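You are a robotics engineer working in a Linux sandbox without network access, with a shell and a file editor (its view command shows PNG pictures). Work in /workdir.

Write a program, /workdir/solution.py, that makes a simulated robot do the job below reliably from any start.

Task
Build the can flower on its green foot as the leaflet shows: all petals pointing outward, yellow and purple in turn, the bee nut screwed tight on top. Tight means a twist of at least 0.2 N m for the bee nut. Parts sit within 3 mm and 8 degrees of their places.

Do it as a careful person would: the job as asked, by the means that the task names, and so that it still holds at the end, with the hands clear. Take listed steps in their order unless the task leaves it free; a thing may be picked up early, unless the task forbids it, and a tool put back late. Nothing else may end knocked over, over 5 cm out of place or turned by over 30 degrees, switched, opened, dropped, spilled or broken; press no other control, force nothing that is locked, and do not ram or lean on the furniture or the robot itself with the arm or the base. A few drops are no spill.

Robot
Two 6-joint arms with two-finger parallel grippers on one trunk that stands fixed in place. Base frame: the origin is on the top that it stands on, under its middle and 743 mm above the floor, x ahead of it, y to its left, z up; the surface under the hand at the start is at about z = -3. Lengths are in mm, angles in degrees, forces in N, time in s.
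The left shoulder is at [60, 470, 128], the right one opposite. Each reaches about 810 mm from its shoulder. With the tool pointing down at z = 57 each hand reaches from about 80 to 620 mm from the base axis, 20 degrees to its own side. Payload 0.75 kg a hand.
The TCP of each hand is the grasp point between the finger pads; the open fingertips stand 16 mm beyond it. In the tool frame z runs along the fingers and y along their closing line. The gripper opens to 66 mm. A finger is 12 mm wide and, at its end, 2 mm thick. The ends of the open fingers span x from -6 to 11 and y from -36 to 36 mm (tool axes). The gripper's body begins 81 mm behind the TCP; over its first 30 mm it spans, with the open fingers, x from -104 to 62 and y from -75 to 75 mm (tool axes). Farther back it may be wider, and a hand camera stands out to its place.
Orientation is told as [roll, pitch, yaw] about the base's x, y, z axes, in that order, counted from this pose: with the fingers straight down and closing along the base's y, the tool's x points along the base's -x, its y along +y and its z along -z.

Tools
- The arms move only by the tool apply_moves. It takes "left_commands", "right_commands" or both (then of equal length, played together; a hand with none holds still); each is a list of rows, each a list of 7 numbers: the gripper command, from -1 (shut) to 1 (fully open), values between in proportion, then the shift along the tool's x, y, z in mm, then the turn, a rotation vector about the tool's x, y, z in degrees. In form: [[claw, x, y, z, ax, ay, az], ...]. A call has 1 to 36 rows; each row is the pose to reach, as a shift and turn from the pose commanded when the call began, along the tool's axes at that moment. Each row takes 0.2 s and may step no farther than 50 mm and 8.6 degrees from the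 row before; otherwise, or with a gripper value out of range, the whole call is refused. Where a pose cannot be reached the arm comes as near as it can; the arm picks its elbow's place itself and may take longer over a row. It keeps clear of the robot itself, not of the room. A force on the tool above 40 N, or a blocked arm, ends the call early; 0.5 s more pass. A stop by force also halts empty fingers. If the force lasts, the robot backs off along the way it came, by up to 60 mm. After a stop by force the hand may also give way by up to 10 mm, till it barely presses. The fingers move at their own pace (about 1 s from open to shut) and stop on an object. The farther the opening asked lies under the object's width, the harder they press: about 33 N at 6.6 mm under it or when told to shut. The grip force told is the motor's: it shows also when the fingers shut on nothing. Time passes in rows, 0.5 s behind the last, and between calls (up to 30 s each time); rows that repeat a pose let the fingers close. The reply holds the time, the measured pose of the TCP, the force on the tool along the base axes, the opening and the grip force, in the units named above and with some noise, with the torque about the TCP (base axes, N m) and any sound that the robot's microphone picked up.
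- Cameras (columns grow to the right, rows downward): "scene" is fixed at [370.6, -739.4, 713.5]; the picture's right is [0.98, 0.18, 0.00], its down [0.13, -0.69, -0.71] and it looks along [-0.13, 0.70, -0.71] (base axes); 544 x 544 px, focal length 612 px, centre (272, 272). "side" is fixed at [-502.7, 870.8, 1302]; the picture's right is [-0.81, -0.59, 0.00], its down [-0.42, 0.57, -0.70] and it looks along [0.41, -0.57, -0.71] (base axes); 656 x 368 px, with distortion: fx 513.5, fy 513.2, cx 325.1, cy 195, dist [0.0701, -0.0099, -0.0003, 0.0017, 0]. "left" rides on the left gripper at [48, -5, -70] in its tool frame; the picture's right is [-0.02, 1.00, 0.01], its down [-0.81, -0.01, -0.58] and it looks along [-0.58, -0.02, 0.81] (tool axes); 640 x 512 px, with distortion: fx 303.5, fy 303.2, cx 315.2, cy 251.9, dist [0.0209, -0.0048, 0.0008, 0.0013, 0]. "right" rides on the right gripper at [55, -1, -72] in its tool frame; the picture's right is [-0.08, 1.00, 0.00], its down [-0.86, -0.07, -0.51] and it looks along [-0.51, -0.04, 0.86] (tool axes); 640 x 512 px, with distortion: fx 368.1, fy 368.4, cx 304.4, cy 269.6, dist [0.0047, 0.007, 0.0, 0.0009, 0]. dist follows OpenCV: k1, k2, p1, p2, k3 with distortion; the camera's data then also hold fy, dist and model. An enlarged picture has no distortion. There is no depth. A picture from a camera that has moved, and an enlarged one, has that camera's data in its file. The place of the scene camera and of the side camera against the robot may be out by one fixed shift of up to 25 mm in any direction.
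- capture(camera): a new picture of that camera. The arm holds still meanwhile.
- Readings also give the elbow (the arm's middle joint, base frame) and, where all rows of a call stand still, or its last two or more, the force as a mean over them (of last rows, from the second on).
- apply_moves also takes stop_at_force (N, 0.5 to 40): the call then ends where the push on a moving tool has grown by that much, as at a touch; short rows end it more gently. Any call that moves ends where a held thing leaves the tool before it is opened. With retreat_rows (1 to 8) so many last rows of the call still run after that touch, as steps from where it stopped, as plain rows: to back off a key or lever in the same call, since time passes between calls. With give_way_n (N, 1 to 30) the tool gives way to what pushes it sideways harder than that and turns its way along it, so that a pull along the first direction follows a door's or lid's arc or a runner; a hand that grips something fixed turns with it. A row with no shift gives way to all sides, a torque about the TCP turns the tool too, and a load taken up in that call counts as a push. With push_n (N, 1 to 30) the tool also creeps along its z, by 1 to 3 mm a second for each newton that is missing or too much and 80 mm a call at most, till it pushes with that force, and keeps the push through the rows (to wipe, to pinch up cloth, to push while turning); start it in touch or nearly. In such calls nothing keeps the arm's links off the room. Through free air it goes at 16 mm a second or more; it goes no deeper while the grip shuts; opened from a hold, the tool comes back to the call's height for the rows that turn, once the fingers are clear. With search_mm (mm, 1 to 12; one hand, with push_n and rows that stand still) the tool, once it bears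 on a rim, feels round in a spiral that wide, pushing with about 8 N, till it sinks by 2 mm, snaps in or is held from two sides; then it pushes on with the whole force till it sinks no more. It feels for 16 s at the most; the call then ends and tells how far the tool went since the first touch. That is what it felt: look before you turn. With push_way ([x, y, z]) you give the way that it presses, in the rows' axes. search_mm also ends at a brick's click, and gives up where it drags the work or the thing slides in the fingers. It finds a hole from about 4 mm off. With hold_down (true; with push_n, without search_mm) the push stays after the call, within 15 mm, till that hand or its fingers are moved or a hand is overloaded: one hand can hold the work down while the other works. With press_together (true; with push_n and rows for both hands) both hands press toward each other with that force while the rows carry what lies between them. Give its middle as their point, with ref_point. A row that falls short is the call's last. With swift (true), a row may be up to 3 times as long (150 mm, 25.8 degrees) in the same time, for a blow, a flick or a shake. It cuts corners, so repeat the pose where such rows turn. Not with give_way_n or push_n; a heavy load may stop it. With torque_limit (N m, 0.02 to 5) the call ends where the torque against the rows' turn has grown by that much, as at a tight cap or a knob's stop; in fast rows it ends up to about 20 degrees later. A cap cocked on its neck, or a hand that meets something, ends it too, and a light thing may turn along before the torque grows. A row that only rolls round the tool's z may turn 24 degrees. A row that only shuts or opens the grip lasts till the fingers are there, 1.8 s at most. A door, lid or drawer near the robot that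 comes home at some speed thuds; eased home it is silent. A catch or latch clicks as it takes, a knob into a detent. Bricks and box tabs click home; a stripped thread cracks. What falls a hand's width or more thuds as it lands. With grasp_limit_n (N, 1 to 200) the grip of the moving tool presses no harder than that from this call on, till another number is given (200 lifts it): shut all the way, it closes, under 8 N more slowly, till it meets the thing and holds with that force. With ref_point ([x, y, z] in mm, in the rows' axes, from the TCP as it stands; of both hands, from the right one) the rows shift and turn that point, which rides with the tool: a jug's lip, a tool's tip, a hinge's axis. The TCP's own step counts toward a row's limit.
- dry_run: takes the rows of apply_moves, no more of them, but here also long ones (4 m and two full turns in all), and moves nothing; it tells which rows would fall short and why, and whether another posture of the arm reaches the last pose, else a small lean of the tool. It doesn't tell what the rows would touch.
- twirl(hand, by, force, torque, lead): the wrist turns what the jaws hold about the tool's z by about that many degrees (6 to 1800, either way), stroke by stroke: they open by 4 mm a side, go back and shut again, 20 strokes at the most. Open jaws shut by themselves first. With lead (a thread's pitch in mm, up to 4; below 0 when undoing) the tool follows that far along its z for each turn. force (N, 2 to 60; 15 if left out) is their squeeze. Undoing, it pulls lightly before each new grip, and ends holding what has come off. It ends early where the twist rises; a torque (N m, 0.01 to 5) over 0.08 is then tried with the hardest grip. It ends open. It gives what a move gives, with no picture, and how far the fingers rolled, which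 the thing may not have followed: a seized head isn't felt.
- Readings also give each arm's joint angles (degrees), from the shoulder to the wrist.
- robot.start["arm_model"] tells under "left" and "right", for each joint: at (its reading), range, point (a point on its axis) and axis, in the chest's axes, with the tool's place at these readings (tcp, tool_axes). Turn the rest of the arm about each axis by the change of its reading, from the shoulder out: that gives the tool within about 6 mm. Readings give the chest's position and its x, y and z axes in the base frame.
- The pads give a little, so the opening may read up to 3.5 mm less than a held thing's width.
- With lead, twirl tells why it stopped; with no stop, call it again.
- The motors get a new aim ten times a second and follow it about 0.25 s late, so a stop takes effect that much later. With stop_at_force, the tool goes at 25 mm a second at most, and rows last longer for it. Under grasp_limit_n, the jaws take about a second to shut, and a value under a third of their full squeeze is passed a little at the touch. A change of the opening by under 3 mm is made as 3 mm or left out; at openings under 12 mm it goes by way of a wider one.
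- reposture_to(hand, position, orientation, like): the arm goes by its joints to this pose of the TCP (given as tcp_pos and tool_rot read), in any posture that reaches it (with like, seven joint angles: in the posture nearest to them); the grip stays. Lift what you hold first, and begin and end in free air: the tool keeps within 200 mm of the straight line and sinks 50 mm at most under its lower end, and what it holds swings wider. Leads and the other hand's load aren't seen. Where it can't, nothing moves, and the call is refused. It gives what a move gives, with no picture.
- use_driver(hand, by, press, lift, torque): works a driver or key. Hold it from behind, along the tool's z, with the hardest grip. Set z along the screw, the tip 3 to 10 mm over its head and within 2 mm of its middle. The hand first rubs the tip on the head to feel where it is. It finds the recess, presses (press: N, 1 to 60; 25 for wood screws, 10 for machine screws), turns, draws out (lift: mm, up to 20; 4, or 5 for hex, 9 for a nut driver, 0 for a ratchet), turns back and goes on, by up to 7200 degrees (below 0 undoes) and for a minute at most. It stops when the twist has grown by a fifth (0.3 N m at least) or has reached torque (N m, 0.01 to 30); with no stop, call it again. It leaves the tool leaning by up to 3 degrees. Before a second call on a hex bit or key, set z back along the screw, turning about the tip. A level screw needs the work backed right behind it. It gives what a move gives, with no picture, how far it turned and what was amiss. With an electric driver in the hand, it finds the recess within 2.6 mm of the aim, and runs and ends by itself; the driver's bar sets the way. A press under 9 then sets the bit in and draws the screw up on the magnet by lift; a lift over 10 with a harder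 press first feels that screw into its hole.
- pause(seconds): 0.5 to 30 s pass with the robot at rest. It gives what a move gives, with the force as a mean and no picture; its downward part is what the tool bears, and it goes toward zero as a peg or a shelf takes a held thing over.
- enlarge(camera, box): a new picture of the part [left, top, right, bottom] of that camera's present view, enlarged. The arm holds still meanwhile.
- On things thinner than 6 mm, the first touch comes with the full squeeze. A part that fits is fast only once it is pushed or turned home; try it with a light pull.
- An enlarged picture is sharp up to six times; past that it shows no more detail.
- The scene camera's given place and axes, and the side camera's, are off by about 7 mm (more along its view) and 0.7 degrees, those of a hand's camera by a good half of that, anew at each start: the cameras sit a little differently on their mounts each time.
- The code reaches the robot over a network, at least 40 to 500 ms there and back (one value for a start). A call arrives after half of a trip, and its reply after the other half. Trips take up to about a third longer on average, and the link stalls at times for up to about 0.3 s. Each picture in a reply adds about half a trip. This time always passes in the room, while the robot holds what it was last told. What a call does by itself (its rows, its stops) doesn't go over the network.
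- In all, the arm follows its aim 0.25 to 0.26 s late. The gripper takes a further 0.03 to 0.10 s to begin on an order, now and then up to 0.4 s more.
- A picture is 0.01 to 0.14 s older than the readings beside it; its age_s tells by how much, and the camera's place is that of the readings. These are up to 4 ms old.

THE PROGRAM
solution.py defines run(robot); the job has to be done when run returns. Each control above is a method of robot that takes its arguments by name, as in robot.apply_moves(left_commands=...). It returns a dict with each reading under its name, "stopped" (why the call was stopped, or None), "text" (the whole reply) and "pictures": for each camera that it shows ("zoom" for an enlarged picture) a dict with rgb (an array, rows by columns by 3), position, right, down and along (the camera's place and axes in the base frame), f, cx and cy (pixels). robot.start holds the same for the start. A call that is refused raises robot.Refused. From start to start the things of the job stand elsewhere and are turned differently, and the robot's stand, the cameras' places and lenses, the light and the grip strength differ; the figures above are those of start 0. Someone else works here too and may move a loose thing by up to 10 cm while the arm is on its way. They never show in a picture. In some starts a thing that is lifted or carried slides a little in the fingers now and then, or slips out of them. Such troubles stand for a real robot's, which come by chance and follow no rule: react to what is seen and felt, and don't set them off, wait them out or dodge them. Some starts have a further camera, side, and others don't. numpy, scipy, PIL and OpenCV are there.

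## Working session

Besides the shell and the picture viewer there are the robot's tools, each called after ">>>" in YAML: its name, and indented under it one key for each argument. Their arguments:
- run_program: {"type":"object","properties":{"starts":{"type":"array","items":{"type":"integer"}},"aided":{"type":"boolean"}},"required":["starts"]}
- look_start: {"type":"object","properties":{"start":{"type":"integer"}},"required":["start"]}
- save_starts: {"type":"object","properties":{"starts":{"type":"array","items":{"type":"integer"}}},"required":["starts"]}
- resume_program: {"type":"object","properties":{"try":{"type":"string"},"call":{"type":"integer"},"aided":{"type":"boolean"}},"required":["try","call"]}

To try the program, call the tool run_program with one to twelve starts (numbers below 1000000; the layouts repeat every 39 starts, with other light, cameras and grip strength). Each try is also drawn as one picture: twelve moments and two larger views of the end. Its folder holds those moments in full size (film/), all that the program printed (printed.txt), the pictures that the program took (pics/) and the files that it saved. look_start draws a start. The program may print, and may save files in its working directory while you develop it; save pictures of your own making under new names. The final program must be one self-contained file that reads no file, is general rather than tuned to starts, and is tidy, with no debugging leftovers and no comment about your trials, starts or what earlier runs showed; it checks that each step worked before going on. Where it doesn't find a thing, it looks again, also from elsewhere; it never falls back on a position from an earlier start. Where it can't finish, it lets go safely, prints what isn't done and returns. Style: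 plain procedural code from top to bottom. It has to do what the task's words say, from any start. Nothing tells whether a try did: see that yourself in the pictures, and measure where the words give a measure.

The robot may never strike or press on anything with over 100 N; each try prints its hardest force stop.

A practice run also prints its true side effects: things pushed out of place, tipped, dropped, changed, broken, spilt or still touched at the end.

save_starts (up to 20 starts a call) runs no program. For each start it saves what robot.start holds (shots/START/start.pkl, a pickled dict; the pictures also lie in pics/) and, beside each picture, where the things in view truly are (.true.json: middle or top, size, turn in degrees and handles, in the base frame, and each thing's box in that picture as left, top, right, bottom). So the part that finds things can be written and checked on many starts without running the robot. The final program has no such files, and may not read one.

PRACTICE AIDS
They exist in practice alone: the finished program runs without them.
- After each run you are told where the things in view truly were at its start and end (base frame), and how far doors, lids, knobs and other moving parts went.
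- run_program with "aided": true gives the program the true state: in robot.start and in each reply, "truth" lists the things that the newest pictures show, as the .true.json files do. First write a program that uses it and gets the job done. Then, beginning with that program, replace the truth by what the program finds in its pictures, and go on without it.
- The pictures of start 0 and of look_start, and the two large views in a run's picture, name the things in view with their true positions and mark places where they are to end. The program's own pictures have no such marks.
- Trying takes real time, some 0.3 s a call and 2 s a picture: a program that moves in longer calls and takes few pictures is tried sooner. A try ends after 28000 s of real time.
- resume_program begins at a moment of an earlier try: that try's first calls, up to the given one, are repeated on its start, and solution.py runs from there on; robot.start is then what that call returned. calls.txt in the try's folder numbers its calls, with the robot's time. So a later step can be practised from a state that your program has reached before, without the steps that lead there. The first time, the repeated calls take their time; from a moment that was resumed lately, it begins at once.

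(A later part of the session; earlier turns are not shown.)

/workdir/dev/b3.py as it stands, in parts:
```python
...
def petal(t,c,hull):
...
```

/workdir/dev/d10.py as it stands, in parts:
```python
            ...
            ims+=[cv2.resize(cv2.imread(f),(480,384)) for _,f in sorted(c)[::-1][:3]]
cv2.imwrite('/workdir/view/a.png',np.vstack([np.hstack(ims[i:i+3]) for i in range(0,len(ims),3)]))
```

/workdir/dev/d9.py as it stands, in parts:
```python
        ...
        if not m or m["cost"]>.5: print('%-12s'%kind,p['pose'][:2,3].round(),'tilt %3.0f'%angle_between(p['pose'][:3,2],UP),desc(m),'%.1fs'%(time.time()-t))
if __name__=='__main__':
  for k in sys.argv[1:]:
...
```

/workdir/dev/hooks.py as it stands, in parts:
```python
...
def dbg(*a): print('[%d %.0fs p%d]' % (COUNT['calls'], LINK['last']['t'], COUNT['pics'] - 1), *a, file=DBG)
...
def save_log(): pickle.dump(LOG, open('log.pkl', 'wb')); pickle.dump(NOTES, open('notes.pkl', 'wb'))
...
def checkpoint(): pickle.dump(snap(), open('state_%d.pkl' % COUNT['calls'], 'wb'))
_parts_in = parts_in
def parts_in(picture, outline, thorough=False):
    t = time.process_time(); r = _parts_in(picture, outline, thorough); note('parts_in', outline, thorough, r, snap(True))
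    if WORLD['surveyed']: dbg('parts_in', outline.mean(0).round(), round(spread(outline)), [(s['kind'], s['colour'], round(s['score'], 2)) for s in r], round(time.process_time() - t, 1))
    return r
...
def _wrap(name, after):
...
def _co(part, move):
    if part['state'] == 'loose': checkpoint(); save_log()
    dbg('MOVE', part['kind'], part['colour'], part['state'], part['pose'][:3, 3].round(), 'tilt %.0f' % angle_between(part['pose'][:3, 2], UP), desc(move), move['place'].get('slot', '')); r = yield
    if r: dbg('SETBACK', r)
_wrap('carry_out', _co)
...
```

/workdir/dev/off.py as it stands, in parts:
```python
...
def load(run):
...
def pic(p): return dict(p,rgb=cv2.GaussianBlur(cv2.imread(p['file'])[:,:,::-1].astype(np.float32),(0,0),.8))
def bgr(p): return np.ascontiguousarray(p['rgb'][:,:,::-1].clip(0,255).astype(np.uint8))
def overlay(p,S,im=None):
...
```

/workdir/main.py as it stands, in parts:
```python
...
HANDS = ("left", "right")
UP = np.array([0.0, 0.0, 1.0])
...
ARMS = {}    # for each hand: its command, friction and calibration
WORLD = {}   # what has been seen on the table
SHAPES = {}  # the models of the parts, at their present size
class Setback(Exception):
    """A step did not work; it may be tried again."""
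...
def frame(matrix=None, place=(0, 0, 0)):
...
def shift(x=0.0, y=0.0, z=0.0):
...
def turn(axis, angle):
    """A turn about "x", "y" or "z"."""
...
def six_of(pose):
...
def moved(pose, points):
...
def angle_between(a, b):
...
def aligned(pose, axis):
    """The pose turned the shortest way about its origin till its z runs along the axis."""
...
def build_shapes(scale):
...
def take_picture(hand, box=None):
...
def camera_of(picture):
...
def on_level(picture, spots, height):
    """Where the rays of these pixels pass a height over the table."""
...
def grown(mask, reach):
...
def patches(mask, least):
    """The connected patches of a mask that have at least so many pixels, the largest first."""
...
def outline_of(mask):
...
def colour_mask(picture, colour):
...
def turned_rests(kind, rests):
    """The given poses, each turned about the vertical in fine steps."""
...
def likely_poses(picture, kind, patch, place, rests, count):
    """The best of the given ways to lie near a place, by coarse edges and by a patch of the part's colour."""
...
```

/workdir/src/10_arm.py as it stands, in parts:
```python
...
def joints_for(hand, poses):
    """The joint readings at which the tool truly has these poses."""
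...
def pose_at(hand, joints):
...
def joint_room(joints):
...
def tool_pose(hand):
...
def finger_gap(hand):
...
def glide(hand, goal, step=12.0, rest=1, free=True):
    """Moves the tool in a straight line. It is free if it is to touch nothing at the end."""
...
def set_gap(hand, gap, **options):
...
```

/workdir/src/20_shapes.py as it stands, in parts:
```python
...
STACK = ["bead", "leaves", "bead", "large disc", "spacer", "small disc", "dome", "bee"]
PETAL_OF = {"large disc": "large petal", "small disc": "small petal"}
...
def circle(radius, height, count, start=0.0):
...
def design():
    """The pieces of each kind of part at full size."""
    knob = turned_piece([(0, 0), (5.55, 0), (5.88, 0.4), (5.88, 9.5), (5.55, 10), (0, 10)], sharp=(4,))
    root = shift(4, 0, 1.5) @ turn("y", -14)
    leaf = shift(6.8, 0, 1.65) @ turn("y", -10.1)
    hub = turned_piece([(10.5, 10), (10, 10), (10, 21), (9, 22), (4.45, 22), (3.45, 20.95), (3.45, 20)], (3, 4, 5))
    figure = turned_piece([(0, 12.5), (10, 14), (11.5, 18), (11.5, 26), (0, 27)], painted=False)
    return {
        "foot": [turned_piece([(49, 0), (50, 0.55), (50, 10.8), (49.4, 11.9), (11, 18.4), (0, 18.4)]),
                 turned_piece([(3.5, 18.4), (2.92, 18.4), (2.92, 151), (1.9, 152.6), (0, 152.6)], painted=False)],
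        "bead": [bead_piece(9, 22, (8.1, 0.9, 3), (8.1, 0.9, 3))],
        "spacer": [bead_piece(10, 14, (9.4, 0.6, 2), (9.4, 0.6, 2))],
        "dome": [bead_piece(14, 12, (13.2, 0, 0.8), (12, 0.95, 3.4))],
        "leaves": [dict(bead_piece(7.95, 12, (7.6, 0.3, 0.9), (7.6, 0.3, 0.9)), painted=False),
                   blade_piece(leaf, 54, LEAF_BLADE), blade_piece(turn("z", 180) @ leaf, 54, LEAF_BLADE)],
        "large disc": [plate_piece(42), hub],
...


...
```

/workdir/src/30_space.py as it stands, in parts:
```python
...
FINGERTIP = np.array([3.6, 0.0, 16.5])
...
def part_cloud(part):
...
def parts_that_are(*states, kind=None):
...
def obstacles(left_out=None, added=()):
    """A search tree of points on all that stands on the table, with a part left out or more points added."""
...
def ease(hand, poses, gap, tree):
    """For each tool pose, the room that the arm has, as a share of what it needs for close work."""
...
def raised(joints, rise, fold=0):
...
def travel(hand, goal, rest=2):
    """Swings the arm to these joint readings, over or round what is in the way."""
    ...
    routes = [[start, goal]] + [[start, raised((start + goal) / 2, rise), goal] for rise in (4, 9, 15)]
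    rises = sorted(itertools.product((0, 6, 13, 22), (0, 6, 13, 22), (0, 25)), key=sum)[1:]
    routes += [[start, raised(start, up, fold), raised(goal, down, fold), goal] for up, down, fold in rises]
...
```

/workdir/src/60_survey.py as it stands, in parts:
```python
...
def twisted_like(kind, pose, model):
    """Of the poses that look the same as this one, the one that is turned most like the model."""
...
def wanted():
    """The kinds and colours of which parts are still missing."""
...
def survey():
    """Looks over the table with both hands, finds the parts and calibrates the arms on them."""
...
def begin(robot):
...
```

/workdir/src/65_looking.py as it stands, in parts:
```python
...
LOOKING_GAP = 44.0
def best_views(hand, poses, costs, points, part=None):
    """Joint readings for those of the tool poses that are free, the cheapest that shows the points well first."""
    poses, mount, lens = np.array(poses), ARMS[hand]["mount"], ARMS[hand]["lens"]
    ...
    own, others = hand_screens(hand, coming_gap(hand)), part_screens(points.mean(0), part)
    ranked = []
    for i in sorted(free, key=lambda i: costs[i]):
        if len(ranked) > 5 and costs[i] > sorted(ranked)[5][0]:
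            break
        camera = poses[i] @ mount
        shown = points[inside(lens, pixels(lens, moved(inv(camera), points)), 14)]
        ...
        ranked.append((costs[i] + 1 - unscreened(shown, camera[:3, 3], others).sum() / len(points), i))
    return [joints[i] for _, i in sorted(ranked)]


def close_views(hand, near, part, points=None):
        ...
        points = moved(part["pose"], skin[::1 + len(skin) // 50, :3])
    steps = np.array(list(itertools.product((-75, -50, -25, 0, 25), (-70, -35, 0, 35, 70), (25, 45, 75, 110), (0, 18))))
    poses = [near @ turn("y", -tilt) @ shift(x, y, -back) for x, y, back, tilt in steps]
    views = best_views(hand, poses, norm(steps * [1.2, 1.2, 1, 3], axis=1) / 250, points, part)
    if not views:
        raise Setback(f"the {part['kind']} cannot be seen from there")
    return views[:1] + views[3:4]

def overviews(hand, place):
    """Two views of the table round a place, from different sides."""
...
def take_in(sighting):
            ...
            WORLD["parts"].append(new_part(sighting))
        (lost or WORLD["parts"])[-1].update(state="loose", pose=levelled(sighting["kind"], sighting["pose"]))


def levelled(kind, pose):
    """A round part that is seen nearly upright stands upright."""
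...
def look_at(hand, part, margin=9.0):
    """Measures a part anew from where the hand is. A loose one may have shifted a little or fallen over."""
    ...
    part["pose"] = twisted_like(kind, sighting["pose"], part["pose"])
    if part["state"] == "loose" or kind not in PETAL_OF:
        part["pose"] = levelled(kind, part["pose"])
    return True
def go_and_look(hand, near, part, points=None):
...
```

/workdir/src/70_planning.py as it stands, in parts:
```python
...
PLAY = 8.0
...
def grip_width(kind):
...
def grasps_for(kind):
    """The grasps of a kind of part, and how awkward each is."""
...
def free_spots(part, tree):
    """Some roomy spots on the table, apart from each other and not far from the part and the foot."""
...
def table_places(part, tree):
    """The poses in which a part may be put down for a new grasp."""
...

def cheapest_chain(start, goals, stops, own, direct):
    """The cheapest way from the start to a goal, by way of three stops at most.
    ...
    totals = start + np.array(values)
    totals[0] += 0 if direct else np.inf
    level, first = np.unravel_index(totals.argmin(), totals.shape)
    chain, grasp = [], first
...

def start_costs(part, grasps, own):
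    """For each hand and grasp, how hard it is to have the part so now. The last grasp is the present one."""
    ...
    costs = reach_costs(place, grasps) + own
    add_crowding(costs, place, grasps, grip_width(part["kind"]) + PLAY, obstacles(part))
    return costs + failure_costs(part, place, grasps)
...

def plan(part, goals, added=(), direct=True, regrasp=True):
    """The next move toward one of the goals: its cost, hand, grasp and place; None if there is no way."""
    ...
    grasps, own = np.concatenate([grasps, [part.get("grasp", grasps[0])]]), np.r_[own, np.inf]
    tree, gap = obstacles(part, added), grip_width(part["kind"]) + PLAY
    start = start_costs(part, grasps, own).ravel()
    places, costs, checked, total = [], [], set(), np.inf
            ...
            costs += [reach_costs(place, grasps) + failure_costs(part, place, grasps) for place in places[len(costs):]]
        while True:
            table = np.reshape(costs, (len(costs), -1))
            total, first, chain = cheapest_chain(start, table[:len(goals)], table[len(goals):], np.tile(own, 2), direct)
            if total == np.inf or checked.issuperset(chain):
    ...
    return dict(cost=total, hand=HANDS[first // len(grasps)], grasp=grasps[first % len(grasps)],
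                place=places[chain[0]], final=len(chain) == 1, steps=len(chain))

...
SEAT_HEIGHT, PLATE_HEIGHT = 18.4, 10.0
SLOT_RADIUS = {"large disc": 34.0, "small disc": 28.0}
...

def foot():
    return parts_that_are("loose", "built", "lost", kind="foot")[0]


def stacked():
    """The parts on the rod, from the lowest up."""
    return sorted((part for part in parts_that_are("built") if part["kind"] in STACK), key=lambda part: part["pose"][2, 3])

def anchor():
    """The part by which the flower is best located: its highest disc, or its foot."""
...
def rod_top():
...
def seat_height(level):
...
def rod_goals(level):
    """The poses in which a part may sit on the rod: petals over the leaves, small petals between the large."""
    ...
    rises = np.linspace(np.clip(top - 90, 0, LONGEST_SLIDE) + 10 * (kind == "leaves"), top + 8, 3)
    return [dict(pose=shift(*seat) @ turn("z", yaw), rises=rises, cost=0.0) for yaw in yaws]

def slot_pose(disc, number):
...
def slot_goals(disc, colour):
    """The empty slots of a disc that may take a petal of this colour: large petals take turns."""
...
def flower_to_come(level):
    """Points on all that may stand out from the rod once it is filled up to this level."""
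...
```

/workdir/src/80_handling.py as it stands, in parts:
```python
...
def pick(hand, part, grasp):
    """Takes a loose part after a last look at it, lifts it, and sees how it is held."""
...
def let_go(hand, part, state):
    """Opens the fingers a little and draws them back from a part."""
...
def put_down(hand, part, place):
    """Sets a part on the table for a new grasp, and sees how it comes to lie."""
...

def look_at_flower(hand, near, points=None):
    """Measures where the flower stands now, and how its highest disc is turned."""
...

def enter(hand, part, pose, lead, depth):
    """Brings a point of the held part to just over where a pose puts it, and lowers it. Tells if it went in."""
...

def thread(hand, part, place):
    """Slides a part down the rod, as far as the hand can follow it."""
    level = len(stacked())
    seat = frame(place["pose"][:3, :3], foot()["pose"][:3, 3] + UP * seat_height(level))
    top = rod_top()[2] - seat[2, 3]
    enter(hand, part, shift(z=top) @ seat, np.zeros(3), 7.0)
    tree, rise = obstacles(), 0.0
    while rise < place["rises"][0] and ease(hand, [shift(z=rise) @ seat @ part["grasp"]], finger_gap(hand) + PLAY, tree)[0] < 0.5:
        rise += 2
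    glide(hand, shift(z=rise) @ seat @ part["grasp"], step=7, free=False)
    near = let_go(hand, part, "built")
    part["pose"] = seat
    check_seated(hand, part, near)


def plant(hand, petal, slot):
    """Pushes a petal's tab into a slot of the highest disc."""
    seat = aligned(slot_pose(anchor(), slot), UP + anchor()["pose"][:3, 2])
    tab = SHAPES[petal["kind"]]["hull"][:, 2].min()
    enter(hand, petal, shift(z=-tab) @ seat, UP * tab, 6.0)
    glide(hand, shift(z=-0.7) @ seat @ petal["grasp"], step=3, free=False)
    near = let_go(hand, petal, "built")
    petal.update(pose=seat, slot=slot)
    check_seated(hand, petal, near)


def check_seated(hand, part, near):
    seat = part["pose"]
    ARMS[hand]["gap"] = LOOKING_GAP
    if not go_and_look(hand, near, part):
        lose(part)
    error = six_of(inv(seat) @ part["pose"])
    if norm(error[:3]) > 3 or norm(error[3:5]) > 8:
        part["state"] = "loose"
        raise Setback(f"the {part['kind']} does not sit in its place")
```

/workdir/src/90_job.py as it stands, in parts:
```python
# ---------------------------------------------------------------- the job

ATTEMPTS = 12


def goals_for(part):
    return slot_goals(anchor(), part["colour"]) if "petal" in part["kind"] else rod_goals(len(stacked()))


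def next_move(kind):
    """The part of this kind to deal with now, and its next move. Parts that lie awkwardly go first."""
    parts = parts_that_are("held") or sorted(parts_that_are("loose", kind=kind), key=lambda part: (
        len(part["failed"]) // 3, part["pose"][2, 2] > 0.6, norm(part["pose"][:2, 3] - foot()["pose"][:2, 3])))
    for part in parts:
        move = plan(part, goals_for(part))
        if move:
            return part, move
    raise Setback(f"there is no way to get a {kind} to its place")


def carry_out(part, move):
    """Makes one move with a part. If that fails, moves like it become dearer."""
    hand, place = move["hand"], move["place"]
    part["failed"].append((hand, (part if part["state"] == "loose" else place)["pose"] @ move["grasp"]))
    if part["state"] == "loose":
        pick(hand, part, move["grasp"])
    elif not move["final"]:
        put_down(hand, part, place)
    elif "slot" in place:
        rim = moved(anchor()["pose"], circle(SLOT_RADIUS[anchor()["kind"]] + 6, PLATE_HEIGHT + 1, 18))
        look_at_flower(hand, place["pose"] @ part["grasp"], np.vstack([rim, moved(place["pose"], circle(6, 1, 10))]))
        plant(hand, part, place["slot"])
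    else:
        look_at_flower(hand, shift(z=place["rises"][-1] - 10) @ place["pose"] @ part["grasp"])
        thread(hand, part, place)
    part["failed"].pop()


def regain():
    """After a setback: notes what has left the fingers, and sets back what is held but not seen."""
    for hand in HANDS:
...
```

```bash
cd /workdir && cat runs/016_start9/dbg.txt | cut -c1-130 | grep -v in_hand; cat > dev/f1.py <<'E'
from off import *
for run in sys.argv[1:]:
    N=pickle.load(open(f'/workdir/runs/{run}/notes.pkl','rb')); print(run)
    for i,b in N:
        a=pickle.loads(b)
        if a[0]=='look_at':
            for s in a[3]:
                if s and 'petal' not in s['kind']: print(i,a[1][0],'%-11s'%s['kind'],s['pose'][:3,3].round(1),np.degrees(s['pose'][:2,2]).round(2),s['joints'].round())
E
cd dev && python3 f1.py 016_start0
```

```text
[170 96s p150] [-1.13 -0.09 -0.49  2.99  0.94 -1.5   0.02  0.06  0.05 -0.13 -0.31  0.02 -0.79 -0.36 -0.22  2.06  0.94  1.61 -0.26 
[170 96s p150] MOVE bead green loose [255. 208.  -0.] tilt 0 0.1 l az 0 lean 8 steps 1 
[173 105s p151]   look_at bead True ['0.89/1.00'] [ 0.5 -0.1 -0.4] [-0. -0. -0.]
[179 111s p151]     settle True 4 [-2.   2.8 -0.9] [ 0.1  0.1 -0.1]
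[180 112s p151]     settle True 0 [-0.1  0.1  0.1] [-0.1  0.1  0.1]
[183 115s p152] MOVE bead green held [255. 208.  -1.] tilt 0 0.0 l az 0 lean 8 steps 1 
[185 118s p153]   look_at foot True ['0.96/0.89'] [ 0.3 -0.5 -1.8] [0. 0. 0.]
[196 127s p154]     settle False 8 [ 1.1 -2.1  0. ] [-1.4  0.6 -1.6]
[197 128s p154]     push [0.2 0.6 2.8] [12.0, -19.9, 4.8]
[198 132s p154]     push [0.2 0.6 7.8] [1.5, -2.3, 4.7]
[202 136s p155]   look_at bead True ['1.00/0.67'] [-0.1 -0.   1.9] [-0. -0.  0.]
[202 136s p155] MOVE leaves green loose [348. 202.  -0.] tilt 0 0.1 l az 0 lean 8 steps 1 
[204 141s p156]   look_at leaves True ['0.81/0.97'] [ 0.8  0.1 -0.6] [ 0.  -0.1  0.1]
[210 147s p156]     settle True 4 [-0.2  0.6  4.6] [-0.2  0.1 -0.8]
[211 148s p156]     settle True 0 [-0.2 -0.7  0.9] [-0.2 -0.7  0.9]
[214 151s p157] MOVE leaves green held [349. 202.  -1.] tilt 0 0.0 l az 0 lean 8 steps 1 
[216 156s p158]   look_at foot True ['0.88/0.82'] [0.1 0.2 0.2] [-0.  0.  0.]
[223 162s p159]     settle True 4 [ 3.5  1.2 -1.9] [ 0.3 -0.3  0.3]
[224 163s p159]     push [-0.2  0.  -4.9] [12.5, -20.6, 3.8]
[225 167s p159]     push [ 0.1 -0.1  0. ] [4.9, -7.2, 10.7]
[229 170s p160]   look_at leaves True ['0.80/0.76'] [-0.2 -0.5  1.1] [-0.  -0.   0.2]
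[229 170s p160] MOVE bead green loose [172. 270.  -0.] tilt 0 0.1 l az 0 lean 8 steps 1 
[231 174s p161]   look_at bead True ['0.91/1.00'] [-0.2  0.  -0.7] [-0.   0.1  0. ]
[237 180s p161]     settle True 4 [-0.1  1.   1.8] [ 0.3 -0.1  0.4]
[238 181s p161]     settle True 0 [ 0.4 -0.2 -0.3] [ 0.4 -0.2 -0.3]
[241 184s p162] MOVE bead green held [172. 270.  -1.] tilt 0 0.0 l az -0 lean 8 steps 1 
[243 187s p163]   look_at foot True ['0.97/0.66'] [-0.1  0.4 -0.5] [ 0. -0. -0.]
[254 196s p164]     settle False 8 [ 0.4 -2.3 -3.6] [-0.   0.7 -2.1]
[255 198s p164]     push [-0.2 -0.   2.8] [12.2, -20.1, 4.8]
[256 201s p164]     push [ 0.2 -0.1  4.7] [2.3, -2.8, 5.3]
[260 204s p165]   look_at bead True ['0.96/0.73'] [ 0.2 -0.1  1.8] [-0.  0.  0.]
[260 204s p165] MOVE large disc wood loose [ 370. -144.   -0.] tilt 0 0.1 r az 0 lean 8 steps 1 
[263 212s p166]   look_at large disc True ['0.92/0.93'] [ 0.4 -0.9  0.1] [ 0.1  0.  -0.1]
[268 218s p166]     settle True 3 [-0.8 -2.2 -0.2] [ 0.4 -0.3 -0.9]
[269 219s p166]     settle True 0 [ 0.1 -0.9  0.7] [ 0.1 -0.9  0.7]
[272 222s p167] MOVE large disc wood held [ 371. -145.    0.] tilt 0 0.0 r az 0 lean 8 steps 1 
[274 225s p168]   look_at foot True ['0.81/0.56'] [-0.2  1.7  0.9] [-0. -0. -0.]
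[280 231s p169]     settle True 3 [-0.1  2.6 -1.8] [ 0.1  0.1 -1.4]
[281 232s p169]     push [-0.1 -0.1 -0.4] [10.7, 19.5, 3.9]
[282 235s p169]     push [ 0.2 -1.   2.4] [1.8, 3.0, 4.2]
[286 239s p170]   look_at large disc True ['0.96/0.87'] [ 0.1 -0.9  1. ] [0.2 0.2 0. ]
[286 239s p170] MOVE large petal yellow loose [ 251. -186.    9.] tilt 23 0.0 r az -15 lean -0 steps 1 2
[288 243s p171]   look_at large petal True ['0.88/1.00'] [-0.1 -0.5 -0.5] [ 0.  -0.3 -0.2]
[293 248s p171]     settle True 3 [ 0.3 -1.5  2.8] [ 0.3  0.2 -0.6]
[297 252s p171]     settle True 3 [-0.6 -1.3  0.2] [-0.8  0.3 -0.1]
[300 255s p172] MOVE large petal yellow held [ 250. -186.    9.] tilt 22 0.0 r az -14 lean 1 steps 1 2
[302 258s p173]   look_at large disc True ['0.91/0.73'] [-0.5 -0.3  0.1] [ 0.2  0.  -0. ]
[310 264s p174]     settle True 5 [ 0.6  1.8 -3.2] [-0.  -0.2  0.6]
[311 266s p174]     push [0.1 0.8 1.1] [5.5, 8.7, 4.0]
[312 267s p174]     push [0.5 0.7 0.2] [-2.4, -3.2, 1.6]
[316 270s p175]   look_at large petal True ['0.84/0.96'] [0.1 1.1 0.2] [ 0.2 -0.4  0.1]
[316 270s p175] MOVE large petal yellow loose [131. -71.   9.] tilt 23 0.0 r az 0 lean -0 steps 1 0
[318 274s p176]   look_at large petal True ['0.93/1.00'] [-0.6  1.2 -1.8] [ 0.6 -0.5 -0.2]
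[323 279s p176]     settle True 3 [-0.1 -1.6  2.3] [-0.5 -0.4 -0.4]
[325 281s p176]     settle True 1 [ 0.1 -1.1 -0.7] [ 0.8 -0.5 -0.7]
[328 284s p177] MOVE large petal yellow held [130. -69.   7.] tilt 22 0.0 r az 0 lean -0 steps 1 0
[330 288s p178]   look_at large disc True ['0.95/0.71'] [ 0.1  1.  -0.1] [-0.3  0.1  1.3]
[339 296s p179]     settle True 6 [0.6 1.3 0. ] [-0.3 -0.  -0.2]
[340 297s p179]     push [0.6 0.2 0.9] [1.9, 2.6, 3.7]
[341 298s p179]     push [-0.6  0.4  2.1] [8.4, 13.8, 1.5]
[345 302s p180]   look_at large petal True ['0.91/0.95'] [-0.5  0.7  0.4] [ 0.2 -0.1  0.3]
[345 302s p180] MOVE large petal purple loose [ 149. -144.    9.] tilt 23 0.0 r az 0 lean -0 steps 1 1
[347 307s p181]   look_at large petal True ['0.89/1.00'] [-0.7  0.4 -1.5] [ 0.5 -0.4 -0.1]
[351 311s p181]     settle True 2 [ 1.  -2.1  2.1] [-0.1  0.2  0.8]
[352 313s p181]     settle True 0 [-0.   0.7  0.6] [-0.   0.7  0.6]
[355 315s p182] MOVE large petal purple held [ 148. -143.    7.] tilt 22 0.0 r az -0 lean 0 steps 1 1
[357 318s p183]   look_at large disc True ['0.95/0.63'] [ 0.1  0.1 -0.4] [ 0.1  0.  -1.4]
[364 324s p184]     settle True 4 [0.1 3.3 2.1] [-0.4  0.  -1.4]
[365 325s p184]     push [ 0.5  0.  -1. ] [5.2, 7.7, 3.7]
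[366 326s p184]     push [ 0.4 -0.1 -0.1] [1.9, 3.0, 6.6]
[370 330s p185]   look_at large petal True ['0.91/0.84'] [ 0.6 -0.1 -0.9] [ 0.6  2.3 -0.1]
016_start0
155 l bead        [237.6  23.7  -6.1] [ 0.25 -0.12] [69. 31. 80.  1. 70.  3.]
157 l foot        [153.5  51.3  -7.4] [ 0.36 -0.  ] [77. 14. 76.  2. 90. 78.]
159 l bead        [153.4  51.4  11.8] [ 0.1  -0.09] [77. 16. 93.  1. 70. 79.]
160 r leaves      [409.7 -19.2  -6. ] [-0.1  -0.28] [53. 46. 55. -6. 78. 44.]
162 r foot        [150.2  51.9  -5.1] [0.64 0.12] [84. 18. 73. -8. 91. 80.]
164 r leaves      [150.1  50.6  34.6] [-0.35 -0.29] [82. 34. 63. -7. 84. 80.]
165 l bead        [182.4 150.5  -5.6] [ 0.2  -0.06] [ 68.   6. 118.   2.  56. 105.]
167 l foot        [153.9  51.2  -7.7] [-0.84 -0.14] [78. 14. 78.  2. 89. 79.]
169 l bead        [153.3  51.8  45. ] [ 0.13 -0.07] [77. 17. 92.  2. 71. 79.]
170 r large disc  [ 345.7 -221.    -5.4] [ 0.5  -0.08] [ 40.  16. 103.   1.  64.  -9.]
173 r foot        [149.7  50.7  -6.6] [ 0.07 -0.11] [ 71.  35.  45.   1. 104. 128.]
173 r foot        [151.2  51.4  -2.4] [-0.1  -0.24] [ 71.  35.  45.   1. 104. 128.]
175 r large disc  [150.5  50.1  67.3] [ 0.13 -0.07] [ 78.  36.  51.   1.  96. 134.]
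176 l large disc  [154.1  51.   65.9] [ 0.15 -0.03] [78. 16. 85.  2. 80. 20.]
```

```bash
cd /workdir/dev && export OMP_NUM_THREADS=1 && cat > f2.py <<'E'
from off import *
def notes(run):
    for i,b in pickle.load(open(f'/workdir/runs/{run}/notes.pkl','rb')): yield i,pickle.loads(b)
def setstate(s):
    W,A=s; f=WORLD.get('fixed'); WORLD.update(W); WORLD['fixed']=f; [ARMS[h].update(A[h]) for h in HANDS]
    if abs(SHAPES['foot']['height']/152.6-W['scale'])>1e-6: build_shapes(W['scale'])
if __name__=='__main__':
    # usage: run picnumbers...
    run=sys.argv[1]; L,P=load(run); want=[int(a) for a in sys.argv[2:]]; ims=[]; N={}
    for i,a in notes(run): N[i]=a
    for i in want:
        p=pic(P[i]); a=N.get(i)
        if a: setstate(a[-1]); im=overlay(p,[s for s in a[3] if s][-1:] if a[0]!='parts_in' else a[3])
        else: im=bgr(p)
        cv2.putText(im,str(i),(5,35),0,1.2,(0,0,255),2); cv2.imwrite(f'/tmp/f2_{len(ims)}.png',im); ims.append(f'/tmp/f2_{len(ims)}.png')
    import subprocess; n=len(ims); c=min(n,3 if n<10 else 4)
    subprocess.run(['python3','mont.py','/workdir/view/a.png',str(c),str(min(640,1500//c))]+ims)
E
python3 f2.py 016_start0 157 162 167 172 173 174; cat d9.py
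```

```text
from d7 import *
def desc(m):
    if not m: return 'NONE'
    g=m['grasp']; return '%5.1f %s az %4.0f lean %4.0f steps %d'%(m['cost'],m['hand'][0],bearing(g[:3,1])-90,np.degrees(np.arctan2(g[2,0],-g[2,2])),m['steps'])
def allplans():
    foot()['state']='built'; foot()['pose']=levelled('foot',foot()['pose'])
    for p in parts_that_are('loose'):
        kind=p['kind']; t=time.time()
        if 'petal' in kind:
            d=kind.replace('petal','disc'); lv=STACK.index(d); disc=dict(kind=d,pose=rod_goals(lv)[0]['pose']); goals=slot_goals(disc,'x'); added=flower_to_come(lv)+[part_cloud(disc)]
        else: lv=STACK.index(kind); goals=rod_goals(lv); added=flower_to_come(lv)
        m=plan(p,goals,added)
        if not m or m["cost"]>.5: print('%-12s'%kind,p['pose'][:2,3].round(),'tilt %3.0f'%angle_between(p['pose'][:3,2],UP),desc(m),'%.1fs'%(time.time()-t))
if __name__=='__main__':
  for k in sys.argv[1:]:
    remap(k); allplans()
```

View /workdir/view/a.png

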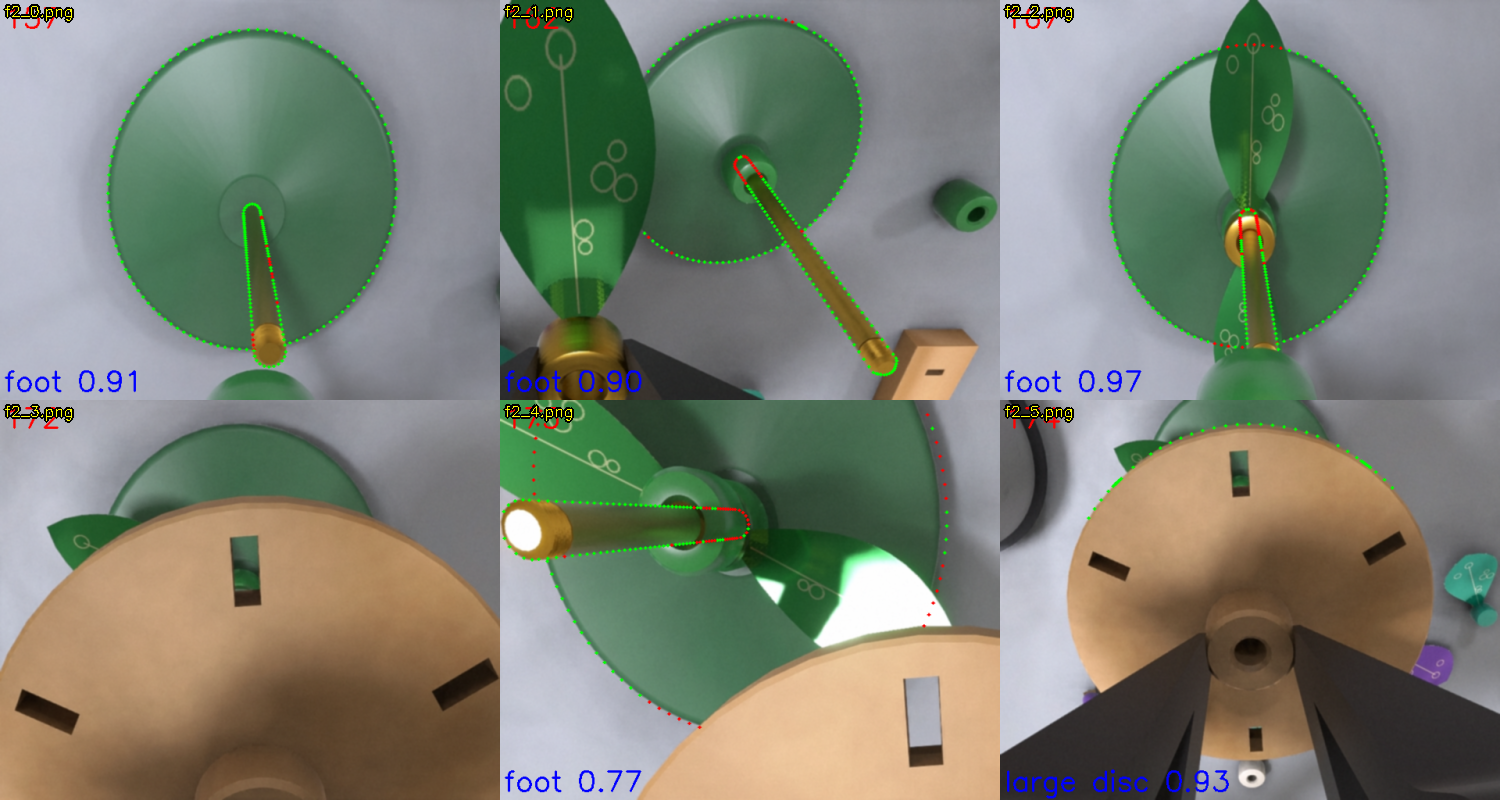

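```bash
cd /workdir && python3 - <<'E'
import sys; sys.path.insert(0,'/workdir/dev'); from ed import sub
sub('20_shapes.py','[(49, 0), (50, 0.55), (50, 10.8), (49.4, 11.9), (11, 18.4), (0, 18.4)]','[(49, 0), (49.75, 0.55), (49.75, 10.8), (49.15, 11.9), (11, 18.4), (0, 18.4)]')
sub('65_looking.py','''    ranked = []
    for i in sorted(free, key=lambda i: costs[i]):
        if len(ranked) > 5 and costs[i] > sorted(ranked)[5][0]:
            break
''','''    ranked, views = [], []
    for i in sorted(free, key=lambda i: costs[i]):
        if len(ranked) > 24 and costs[i] > sorted(ranked)[8][0]:
            break
''')
sub('65_looking.py','''    return [joints[i] for _, i in sorted(ranked)]
''','''    for _, i in sorted(ranked):
        if all(norm(poses[i, :3, 3] - poses[taken, :3, 3]) > 45 for taken in views):
            views.append(i)
    return list(joints[views[:3]])
''')
sub('65_looking.py','''    """Joint readings for those of the tool poses that are free, the cheapest that shows the points well first."""''','''    """Joint readings for up to three of the tool poses that are free, cheap and show the points well."""''')
sub('65_looking.py','''    steps = np.array(list(itertools.product((-75, -50, -25, 0, 25), (-70, -35, 0, 35, 70), (25, 45, 75, 110), (0, 18))))''','''    steps = np.array(list(itertools.product(range(-75, 26, 25), range(-140, 141, 35), (25, 45, 75, 110), (0, 18))))''')
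sub('65_looking.py','''axis=1) / 250, points, part)''','''axis=1) / 420, points, part)''')
sub('65_looking.py','''    return views[:1] + views[3:4]''','''    return views''')
sub('65_looking.py','''    if part["state"] == "loose" or kind not in PETAL_OF:
''','''    if kind == "foot":
        ray = part["pose"][:3, 3] - camera_of(picture)[:3, 3]
        part["pose"] = shift(*ray * (WORLD["table"] - part["pose"][2, 3]) / ray[2]) @ part["pose"]
    if part["state"] == "loose" or kind not in PETAL_OF:
''')
sub('30_space.py','''    rises = sorted(''','''    backed = [[joints_for(hand, pose_at(hand, end) @ shift(z=-back)) for end in (start, goal)] for back in (35, 80)]
    routes += [[start, first, raised((first + last) / 2, rise), last, goal] for first, last in backed for rise in (0, 9)
               if joint_room(np.array([first, last])).min() > 0 and np.abs([first - start, last - goal]).max() < 40]
    rises = sorted(''')
sub('70_planning.py','''def start_costs(part, grasps, own):''','''def start_costs(part, grasps, own, added=()):''')
sub('70_planning.py','''grip_width(part["kind"]) + PLAY, obstacles(part))''','''grip_width(part["kind"]) + PLAY, obstacles(part, added))''')
sub('70_planning.py','''def cheapest_chain(start, goals, stops, own, direct):''','''def cheapest_chain(start, goals, stops, own):''')
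sub('70_planning.py','''    totals[0] += 0 if direct else np.inf
''','')
sub('70_planning.py','''def plan(part, goals, added=(), direct=True, regrasp=True):''','''def plan(part, goals, regrasp=True):''')
sub('70_planning.py','''obstacles(part, added), grip_width(part["kind"]) + PLAY
''','''obstacles(part), grip_width(part["kind"]) + PLAY
''')
sub('70_planning.py','''np.tile(own, 2), direct)''','''np.tile(own, 2))''')
sub('70_planning.py','''        while True:
            table''','''        while goals:
            table''')
sub('70_planning.py','''place=places[chain[0]], final=len(chain) == 1, steps=len(chain))''','''place=places[chain[0]], steps=len(chain))''')
sub('70_planning.py','''rises=rises, cost=0.0) for yaw in yaws]''','''rises=rises, cost=0.0, level=level) for yaw in yaws]''')
sub('70_planning.py','''def foot():
    return parts_that_are("loose", "built", "lost", kind="foot")[0]
''','''def foot():
    return parts_that_are("built", kind="foot")[0]


def disc_for(petal):
    return next(part for part in parts_that_are("built") if PETAL_OF.get(part["kind"]) == petal["kind"])
''')
s=open('src/80_handling.py').read()
a=s.index('def look_at_flower'); b=s.index('def enter(')
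s=s[:a]+'''def set_aside(hand, tree):
    """Lays what the hand holds on a free spot, if need be just as it hangs in the fingers."""
    part = ARMS[hand]["load"]
    places = table_places(part, tree)
    for spot, yaw in itertools.product(free_spots(part, tree), range(0, 360, 60)):
        pose = turn("z", yaw) @ turn("y", 180) @ inv(part["grasp"])
        lowest = min(moved(pose, SHAPES[part["kind"]]["hull"])[:, 2].min(), -FINGERTIP[2] - 2)
        places.append(dict(pose=shift(*spot, WORLD["table"] - lowest) @ pose, rises=(1.0, 20.0), cost=20.0))
    move = plan(part, places, regrasp=False)
    if not move:
        raise Setback(f"there is no place for the {part['kind']}")
    put_down(hand, part, move["place"])


def follow_anchor(part, before):
    """Lets the rest of the flower follow a part of it that was thought to have another pose."""
    for rider in parts_that_are("built"):
        if rider["kind"] == PETAL_OF.get(part["kind"]):
            rider["pose"] = part["pose"] @ inv(before) @ rider["pose"]
        elif rider is not part:
            rider["pose"] = shift(*(part["pose"] - before)[:3, 3]) @ rider["pose"]


def find_flower(hand):
    """Looks for the flower round the place where it stood."""
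    part = anchor()
    kind, known = part["kind"], part["pose"]
    rest = shift(z=-WORLD["table"]) @ known
    for joints in overviews(hand, known[:3, 3]):
        travel(hand, joints)
        wide = take_picture(hand)
        for patch in patches(~grown(~grown(colour_mask(wide, part["colour"]), 6), 6), 1000)[:3]:
            place = on_level(wide, outline_of(patch), rest[2, 3] + 10).mean(0)
            guess = likely_poses(wide, kind, patch, place, turned_rests(kind, [rest]), 1)[0]
            part["pose"] = guess = twisted_like(kind, guess, known)
            follow_anchor(part, known)
            found = look_at(hand, part)
            part["pose"] = part["pose"] if found else known
            follow_anchor(part, guess)
            if found:
                return True
    return False


def look_at_flower(hand, near, part, points=None):
    """Measures by its foot or a disc where the flower stands now, and how that disc is turned."""
    before = part["pose"]
    if not go_and_look(hand, near, part, points):
        raise Setback("the flower has been moved" if find_flower(hand) else "the flower is not seen")
    follow_anchor(part, before)
    if norm((part["pose"] - before)[:3, 3]) > 8:
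        raise Setback("the flower has been moved")


'''+s[b:]
a=s.index('def thread(')
s=s[:a]+'''def thread(hand, part, place):
    """Slides a part down the rod, as far as the hand can follow it."""
    over_rod = shift(z=place["rises"][-1] - 10) @ place["pose"] @ part["grasp"]
    base = anchor()
    look_at_flower(hand, over_rod, base)
    seat = frame(place["pose"][:3, :3], foot()["pose"][:3, 3] + UP * seat_height(place["level"]))
    enter(hand, part, shift(z=rod_top()[2] - seat[2, 3]) @ seat, np.zeros(3), 7.0)
    tree, rise = obstacles(), 0.0
    while rise < place["rises"][0] and ease(hand, [shift(z=rise) @ seat @ part["grasp"]], finger_gap(hand) + PLAY, tree)[0] < 0.5:
        rise += 2
    glide(hand, shift(z=rise) @ seat @ part["grasp"], step=7, free=False)
    near = let_go(hand, part, "built")
    part["pose"] = seat
    if not sits_right(hand, part, near, 5.0):
        part.update(state="lost", pose=seat)
        look_at_flower(hand, over_rod, base)
        part["state"] = "built"


def plant(hand, petal, place):
    """Pushes a petal's tab into a slot of its disc."""
    disc = disc_for(petal)
    rim = moved(disc["pose"], circle(SLOT_RADIUS[disc["kind"]] + 6, PLATE_HEIGHT + 1, 18))
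    look_at_flower(hand, place["pose"] @ petal["grasp"], disc, np.vstack([rim, moved(place["pose"], circle(6, 1, 10))]))
    seat = aligned(slot_pose(disc, place["slot"]), UP + disc["pose"][:3, 2])
    tab = SHAPES[petal["kind"]]["hull"][:, 2].min()
    enter(hand, petal, shift(z=-tab) @ seat, UP * tab, 6.0)
    glide(hand, shift(z=-0.7) @ seat @ petal["grasp"], step=3, free=False)
    near = let_go(hand, petal, "built")
    petal.update(pose=seat, slot=place["slot"])
    if not sits_right(hand, petal, near, 3.0):
        petal["state"] = "lost" if petal["pose"] is seat else "loose"
        raise Setback(f"the {petal['kind']} does not sit in its slot")


def sits_right(hand, part, near, tolerance):
    """Looks whether a part has the pose that it is thought to have."""
    seat = part["pose"]
    ARMS[hand]["gap"] = LOOKING_GAP
    seen = go_and_look(hand, near, part)
    error = six_of(inv(seat) @ part["pose"])
    return seen and norm(error[:2]) < tolerance + 1 and abs(error[2]) < tolerance - 1 and norm(error[3:5]) < 7
'''
open('src/80_handling.py','w').write(s)
open('src/90_job.py','w').write('''

# ---------------------------------------------------------------- the job

ORDER = STACK[:4] + 6 * ["large petal"] + STACK[4:6] + 6 * ["small petal"] + STACK[6:]
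PATIENCE = 40


def kinds_due():
    """The kinds of the parts that the flower still lacks, in the leaflet's order."""
    due = list(ORDER)
    for part in parts_that_are("built"):
        if part["kind"] in due:
            due.remove(part["kind"])
    return due


def goals_for(part):
    return slot_goals(disc_for(part), part["colour"]) if "petal" in part["kind"] else rod_goals(len(stacked()))


def in_the_way(part):
    """Whether the flower will spread over this part, or hem it in, before its turn comes."""
    kind, pose = part["kind"], part["pose"]
    if kind == kinds_due()[0] or part["set aside"] > 1 or norm((pose - foot()["pose"])[:2, 3]) > 220:
        return False
    level = max(level + ("petal" in kind) for level, ring in enumerate(STACK) if kind in (ring, PETAL_OF.get(ring)))
    flower = flower_to_come(level)
    if cKDTree(np.vstack(flower)[:, :2], balanced_tree=False).query(part_cloud(part)[::5, :2])[0].min() < 8:
        return True
    grasps, own = grasps_for(kind)
    return start_costs(part, grasps, own, flower).min() > start_costs(part, grasps, own).min() + 2.5


def free_of_flower(part):
    return obstacles(part, [circle(radius, 0, 90) + foot()["pose"][:3, 3] - 30 * UP for radius in (50, 80, 110)])


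def next_move():
    """The part to deal with now, and its next move. Parts in the way go first, then those that lie awkwardly."""
    kind = kinds_due()[0]
    if not parts_that_are("held") and kind in ("leaves", "large disc"):
        for part in filter(in_the_way, parts_that_are("loose")):
            move = plan(part, table_places(part, free_of_flower(part)), regrasp=False)
            if move:
                return part, move
    parts = parts_that_are("held") or sorted(parts_that_are("loose", kind=kind), key=lambda part: (
        len(part["failed"]) // 3, part["pose"][2, 2] > 0.6, norm(part["pose"][:2, 3] - foot()["pose"][:2, 3])))
    for part in parts:
        move = plan(part, goals_for(part))
        if move:
            return part, move
        part["setbacks"] += 3
    raise Setback(f"there is no way to get a {kind} to its place")


def carry_out(part, move):
    """Makes one move with a part. If that fails, moves like it become dearer."""
    hand, place = move["hand"], move["place"]
    part["failed"].append((hand, (part if part["state"] == "loose" else place)["pose"] @ move["grasp"]))
    part["setbacks"] = part["setbacks"] + 1 if part["state"] == "held" else 0
    if part["state"] == "loose":
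        pick(hand, part, move["grasp"])
    elif "slot" in place:
        plant(hand, part, place)
    elif "level" in place:
        thread(hand, part, place)
    else:
        put_down(hand, part, place)
    part["failed"].pop()


def note_slip(hand):
    """Books that a part has left the fingers. Right over its place, it may have dropped into it."""
    part, tool = ARMS[hand]["load"], tool_pose(hand)
    ARMS[hand]["load"], pose = None, tool @ inv(part.pop("grasp"))
    part.update(state="lost", pose=pose)
    set_gap(hand, grip_width(part["kind"]) + PLAY)
    glide(hand, tool @ shift(z=-25), step=7, rest=0, free=False)
    for place in goals_for(part) if part["kind"] == kinds_due()[0] else ():
        if norm((place["pose"] - pose)[:2, 3]) < 6 and angle_between(place["pose"][:3, 0], pose[:3, 0]) < 7.5:
            part.update(pose=place["pose"], slot=place.get("slot"))
            part["state"] = "built" if sits_right(hand, part, tool, 3.0) else "lost"


def take_step():
    """Does the next thing that is to be done."""
    kind = kinds_due()[0]
    for hand in HANDS:
        part = ARMS[hand]["load"]
        if part and finger_gap(hand) < max(3.0, grip_width(part["kind"]) - 7):
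            return note_slip(hand)
        if part and (part["kind"] != kind or part["setbacks"] > 3):
            part["set aside"] += 1
            return set_aside(hand, free_of_flower(part))
    if not parts_that_are("held") and not search(kind) and not parts_that_are("loose", kind=kind):
        raise Setback(f"no {kind} is found")
    return carry_out(*next_move())


def build_flower(until=0):
    fewest, idle = len(ORDER), 0
    while len(kinds_due()) > until and idle < PATIENCE:
        try:
            take_step()
        except Setback as setback:
            print(f"Setback: {setback}.")
        fewest, idle = min(fewest, len(kinds_due())), idle + 1 if len(kinds_due()) >= fewest else 0
''')
sub('60_survey.py','''state="loose",
                sightings=[sighting], failed=[])''','''state="loose",
                sightings=[sighting], failed=[], setbacks=0, **{"set aside": 0})''')
E
cat >> dev/hooks.py <<'E'
def _ts():
    r = yield
    if isinstance(r, Setback): dbg('STEP-SETBACK', r)
_wrap('take_step', _ts)
for _n in ('search', 'set_aside', 'note_slip', 'find_flower'):
    def _w(*a, _n=_n, **k):
        c = COUNT['calls']; r = yield
        if COUNT['calls'] > c: dbg(_n.upper(), a[0], r, 'calls', COUNT['calls'] - c)
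    _wrap(_n, _w)
E
sed -i "s/    if r: dbg('SETBACK', r)/    pass/" dev/hooks.py
sed -i "s/    if WORLD\['surveyed'\]: dbg('parts_in'/    if WORLD['surveyed'] and r: dbg('    parts_in'/; s/round(s\['score'\], 2)) for s in r/'%.2f' % s['score']) for s in r/" dev/hooks.py
cat > dev/e7.py <<'E'
def run(robot):
    global PATIENCE
    PATIENCE=14
    try:
        begin(robot); survey(); parts_that_are('loose',kind='foot')[0]['state']='built'; foot()['pose']=levelled('foot',foot()['pose'])
        dbg(WORLD['calibration'],wanted(),[ARMS[h]['finger_score'] for h in HANDS],round(time.time()-T0),round(time.process_time()))
        build_flower(1); checkpoint()
    finally: save_log(); print(kinds_due(),COUNT,round(time.time()-T0),round(time.process_time()))
E
cat >> dev/hooks.py <<'E'
_search0 = search
def search(kind):
    if COUNT['pics'] > 520: raise RuntimeError('too many pictures')
    return _search0(kind)
E
dev/use.sh e7
```

```text
(no output)
```

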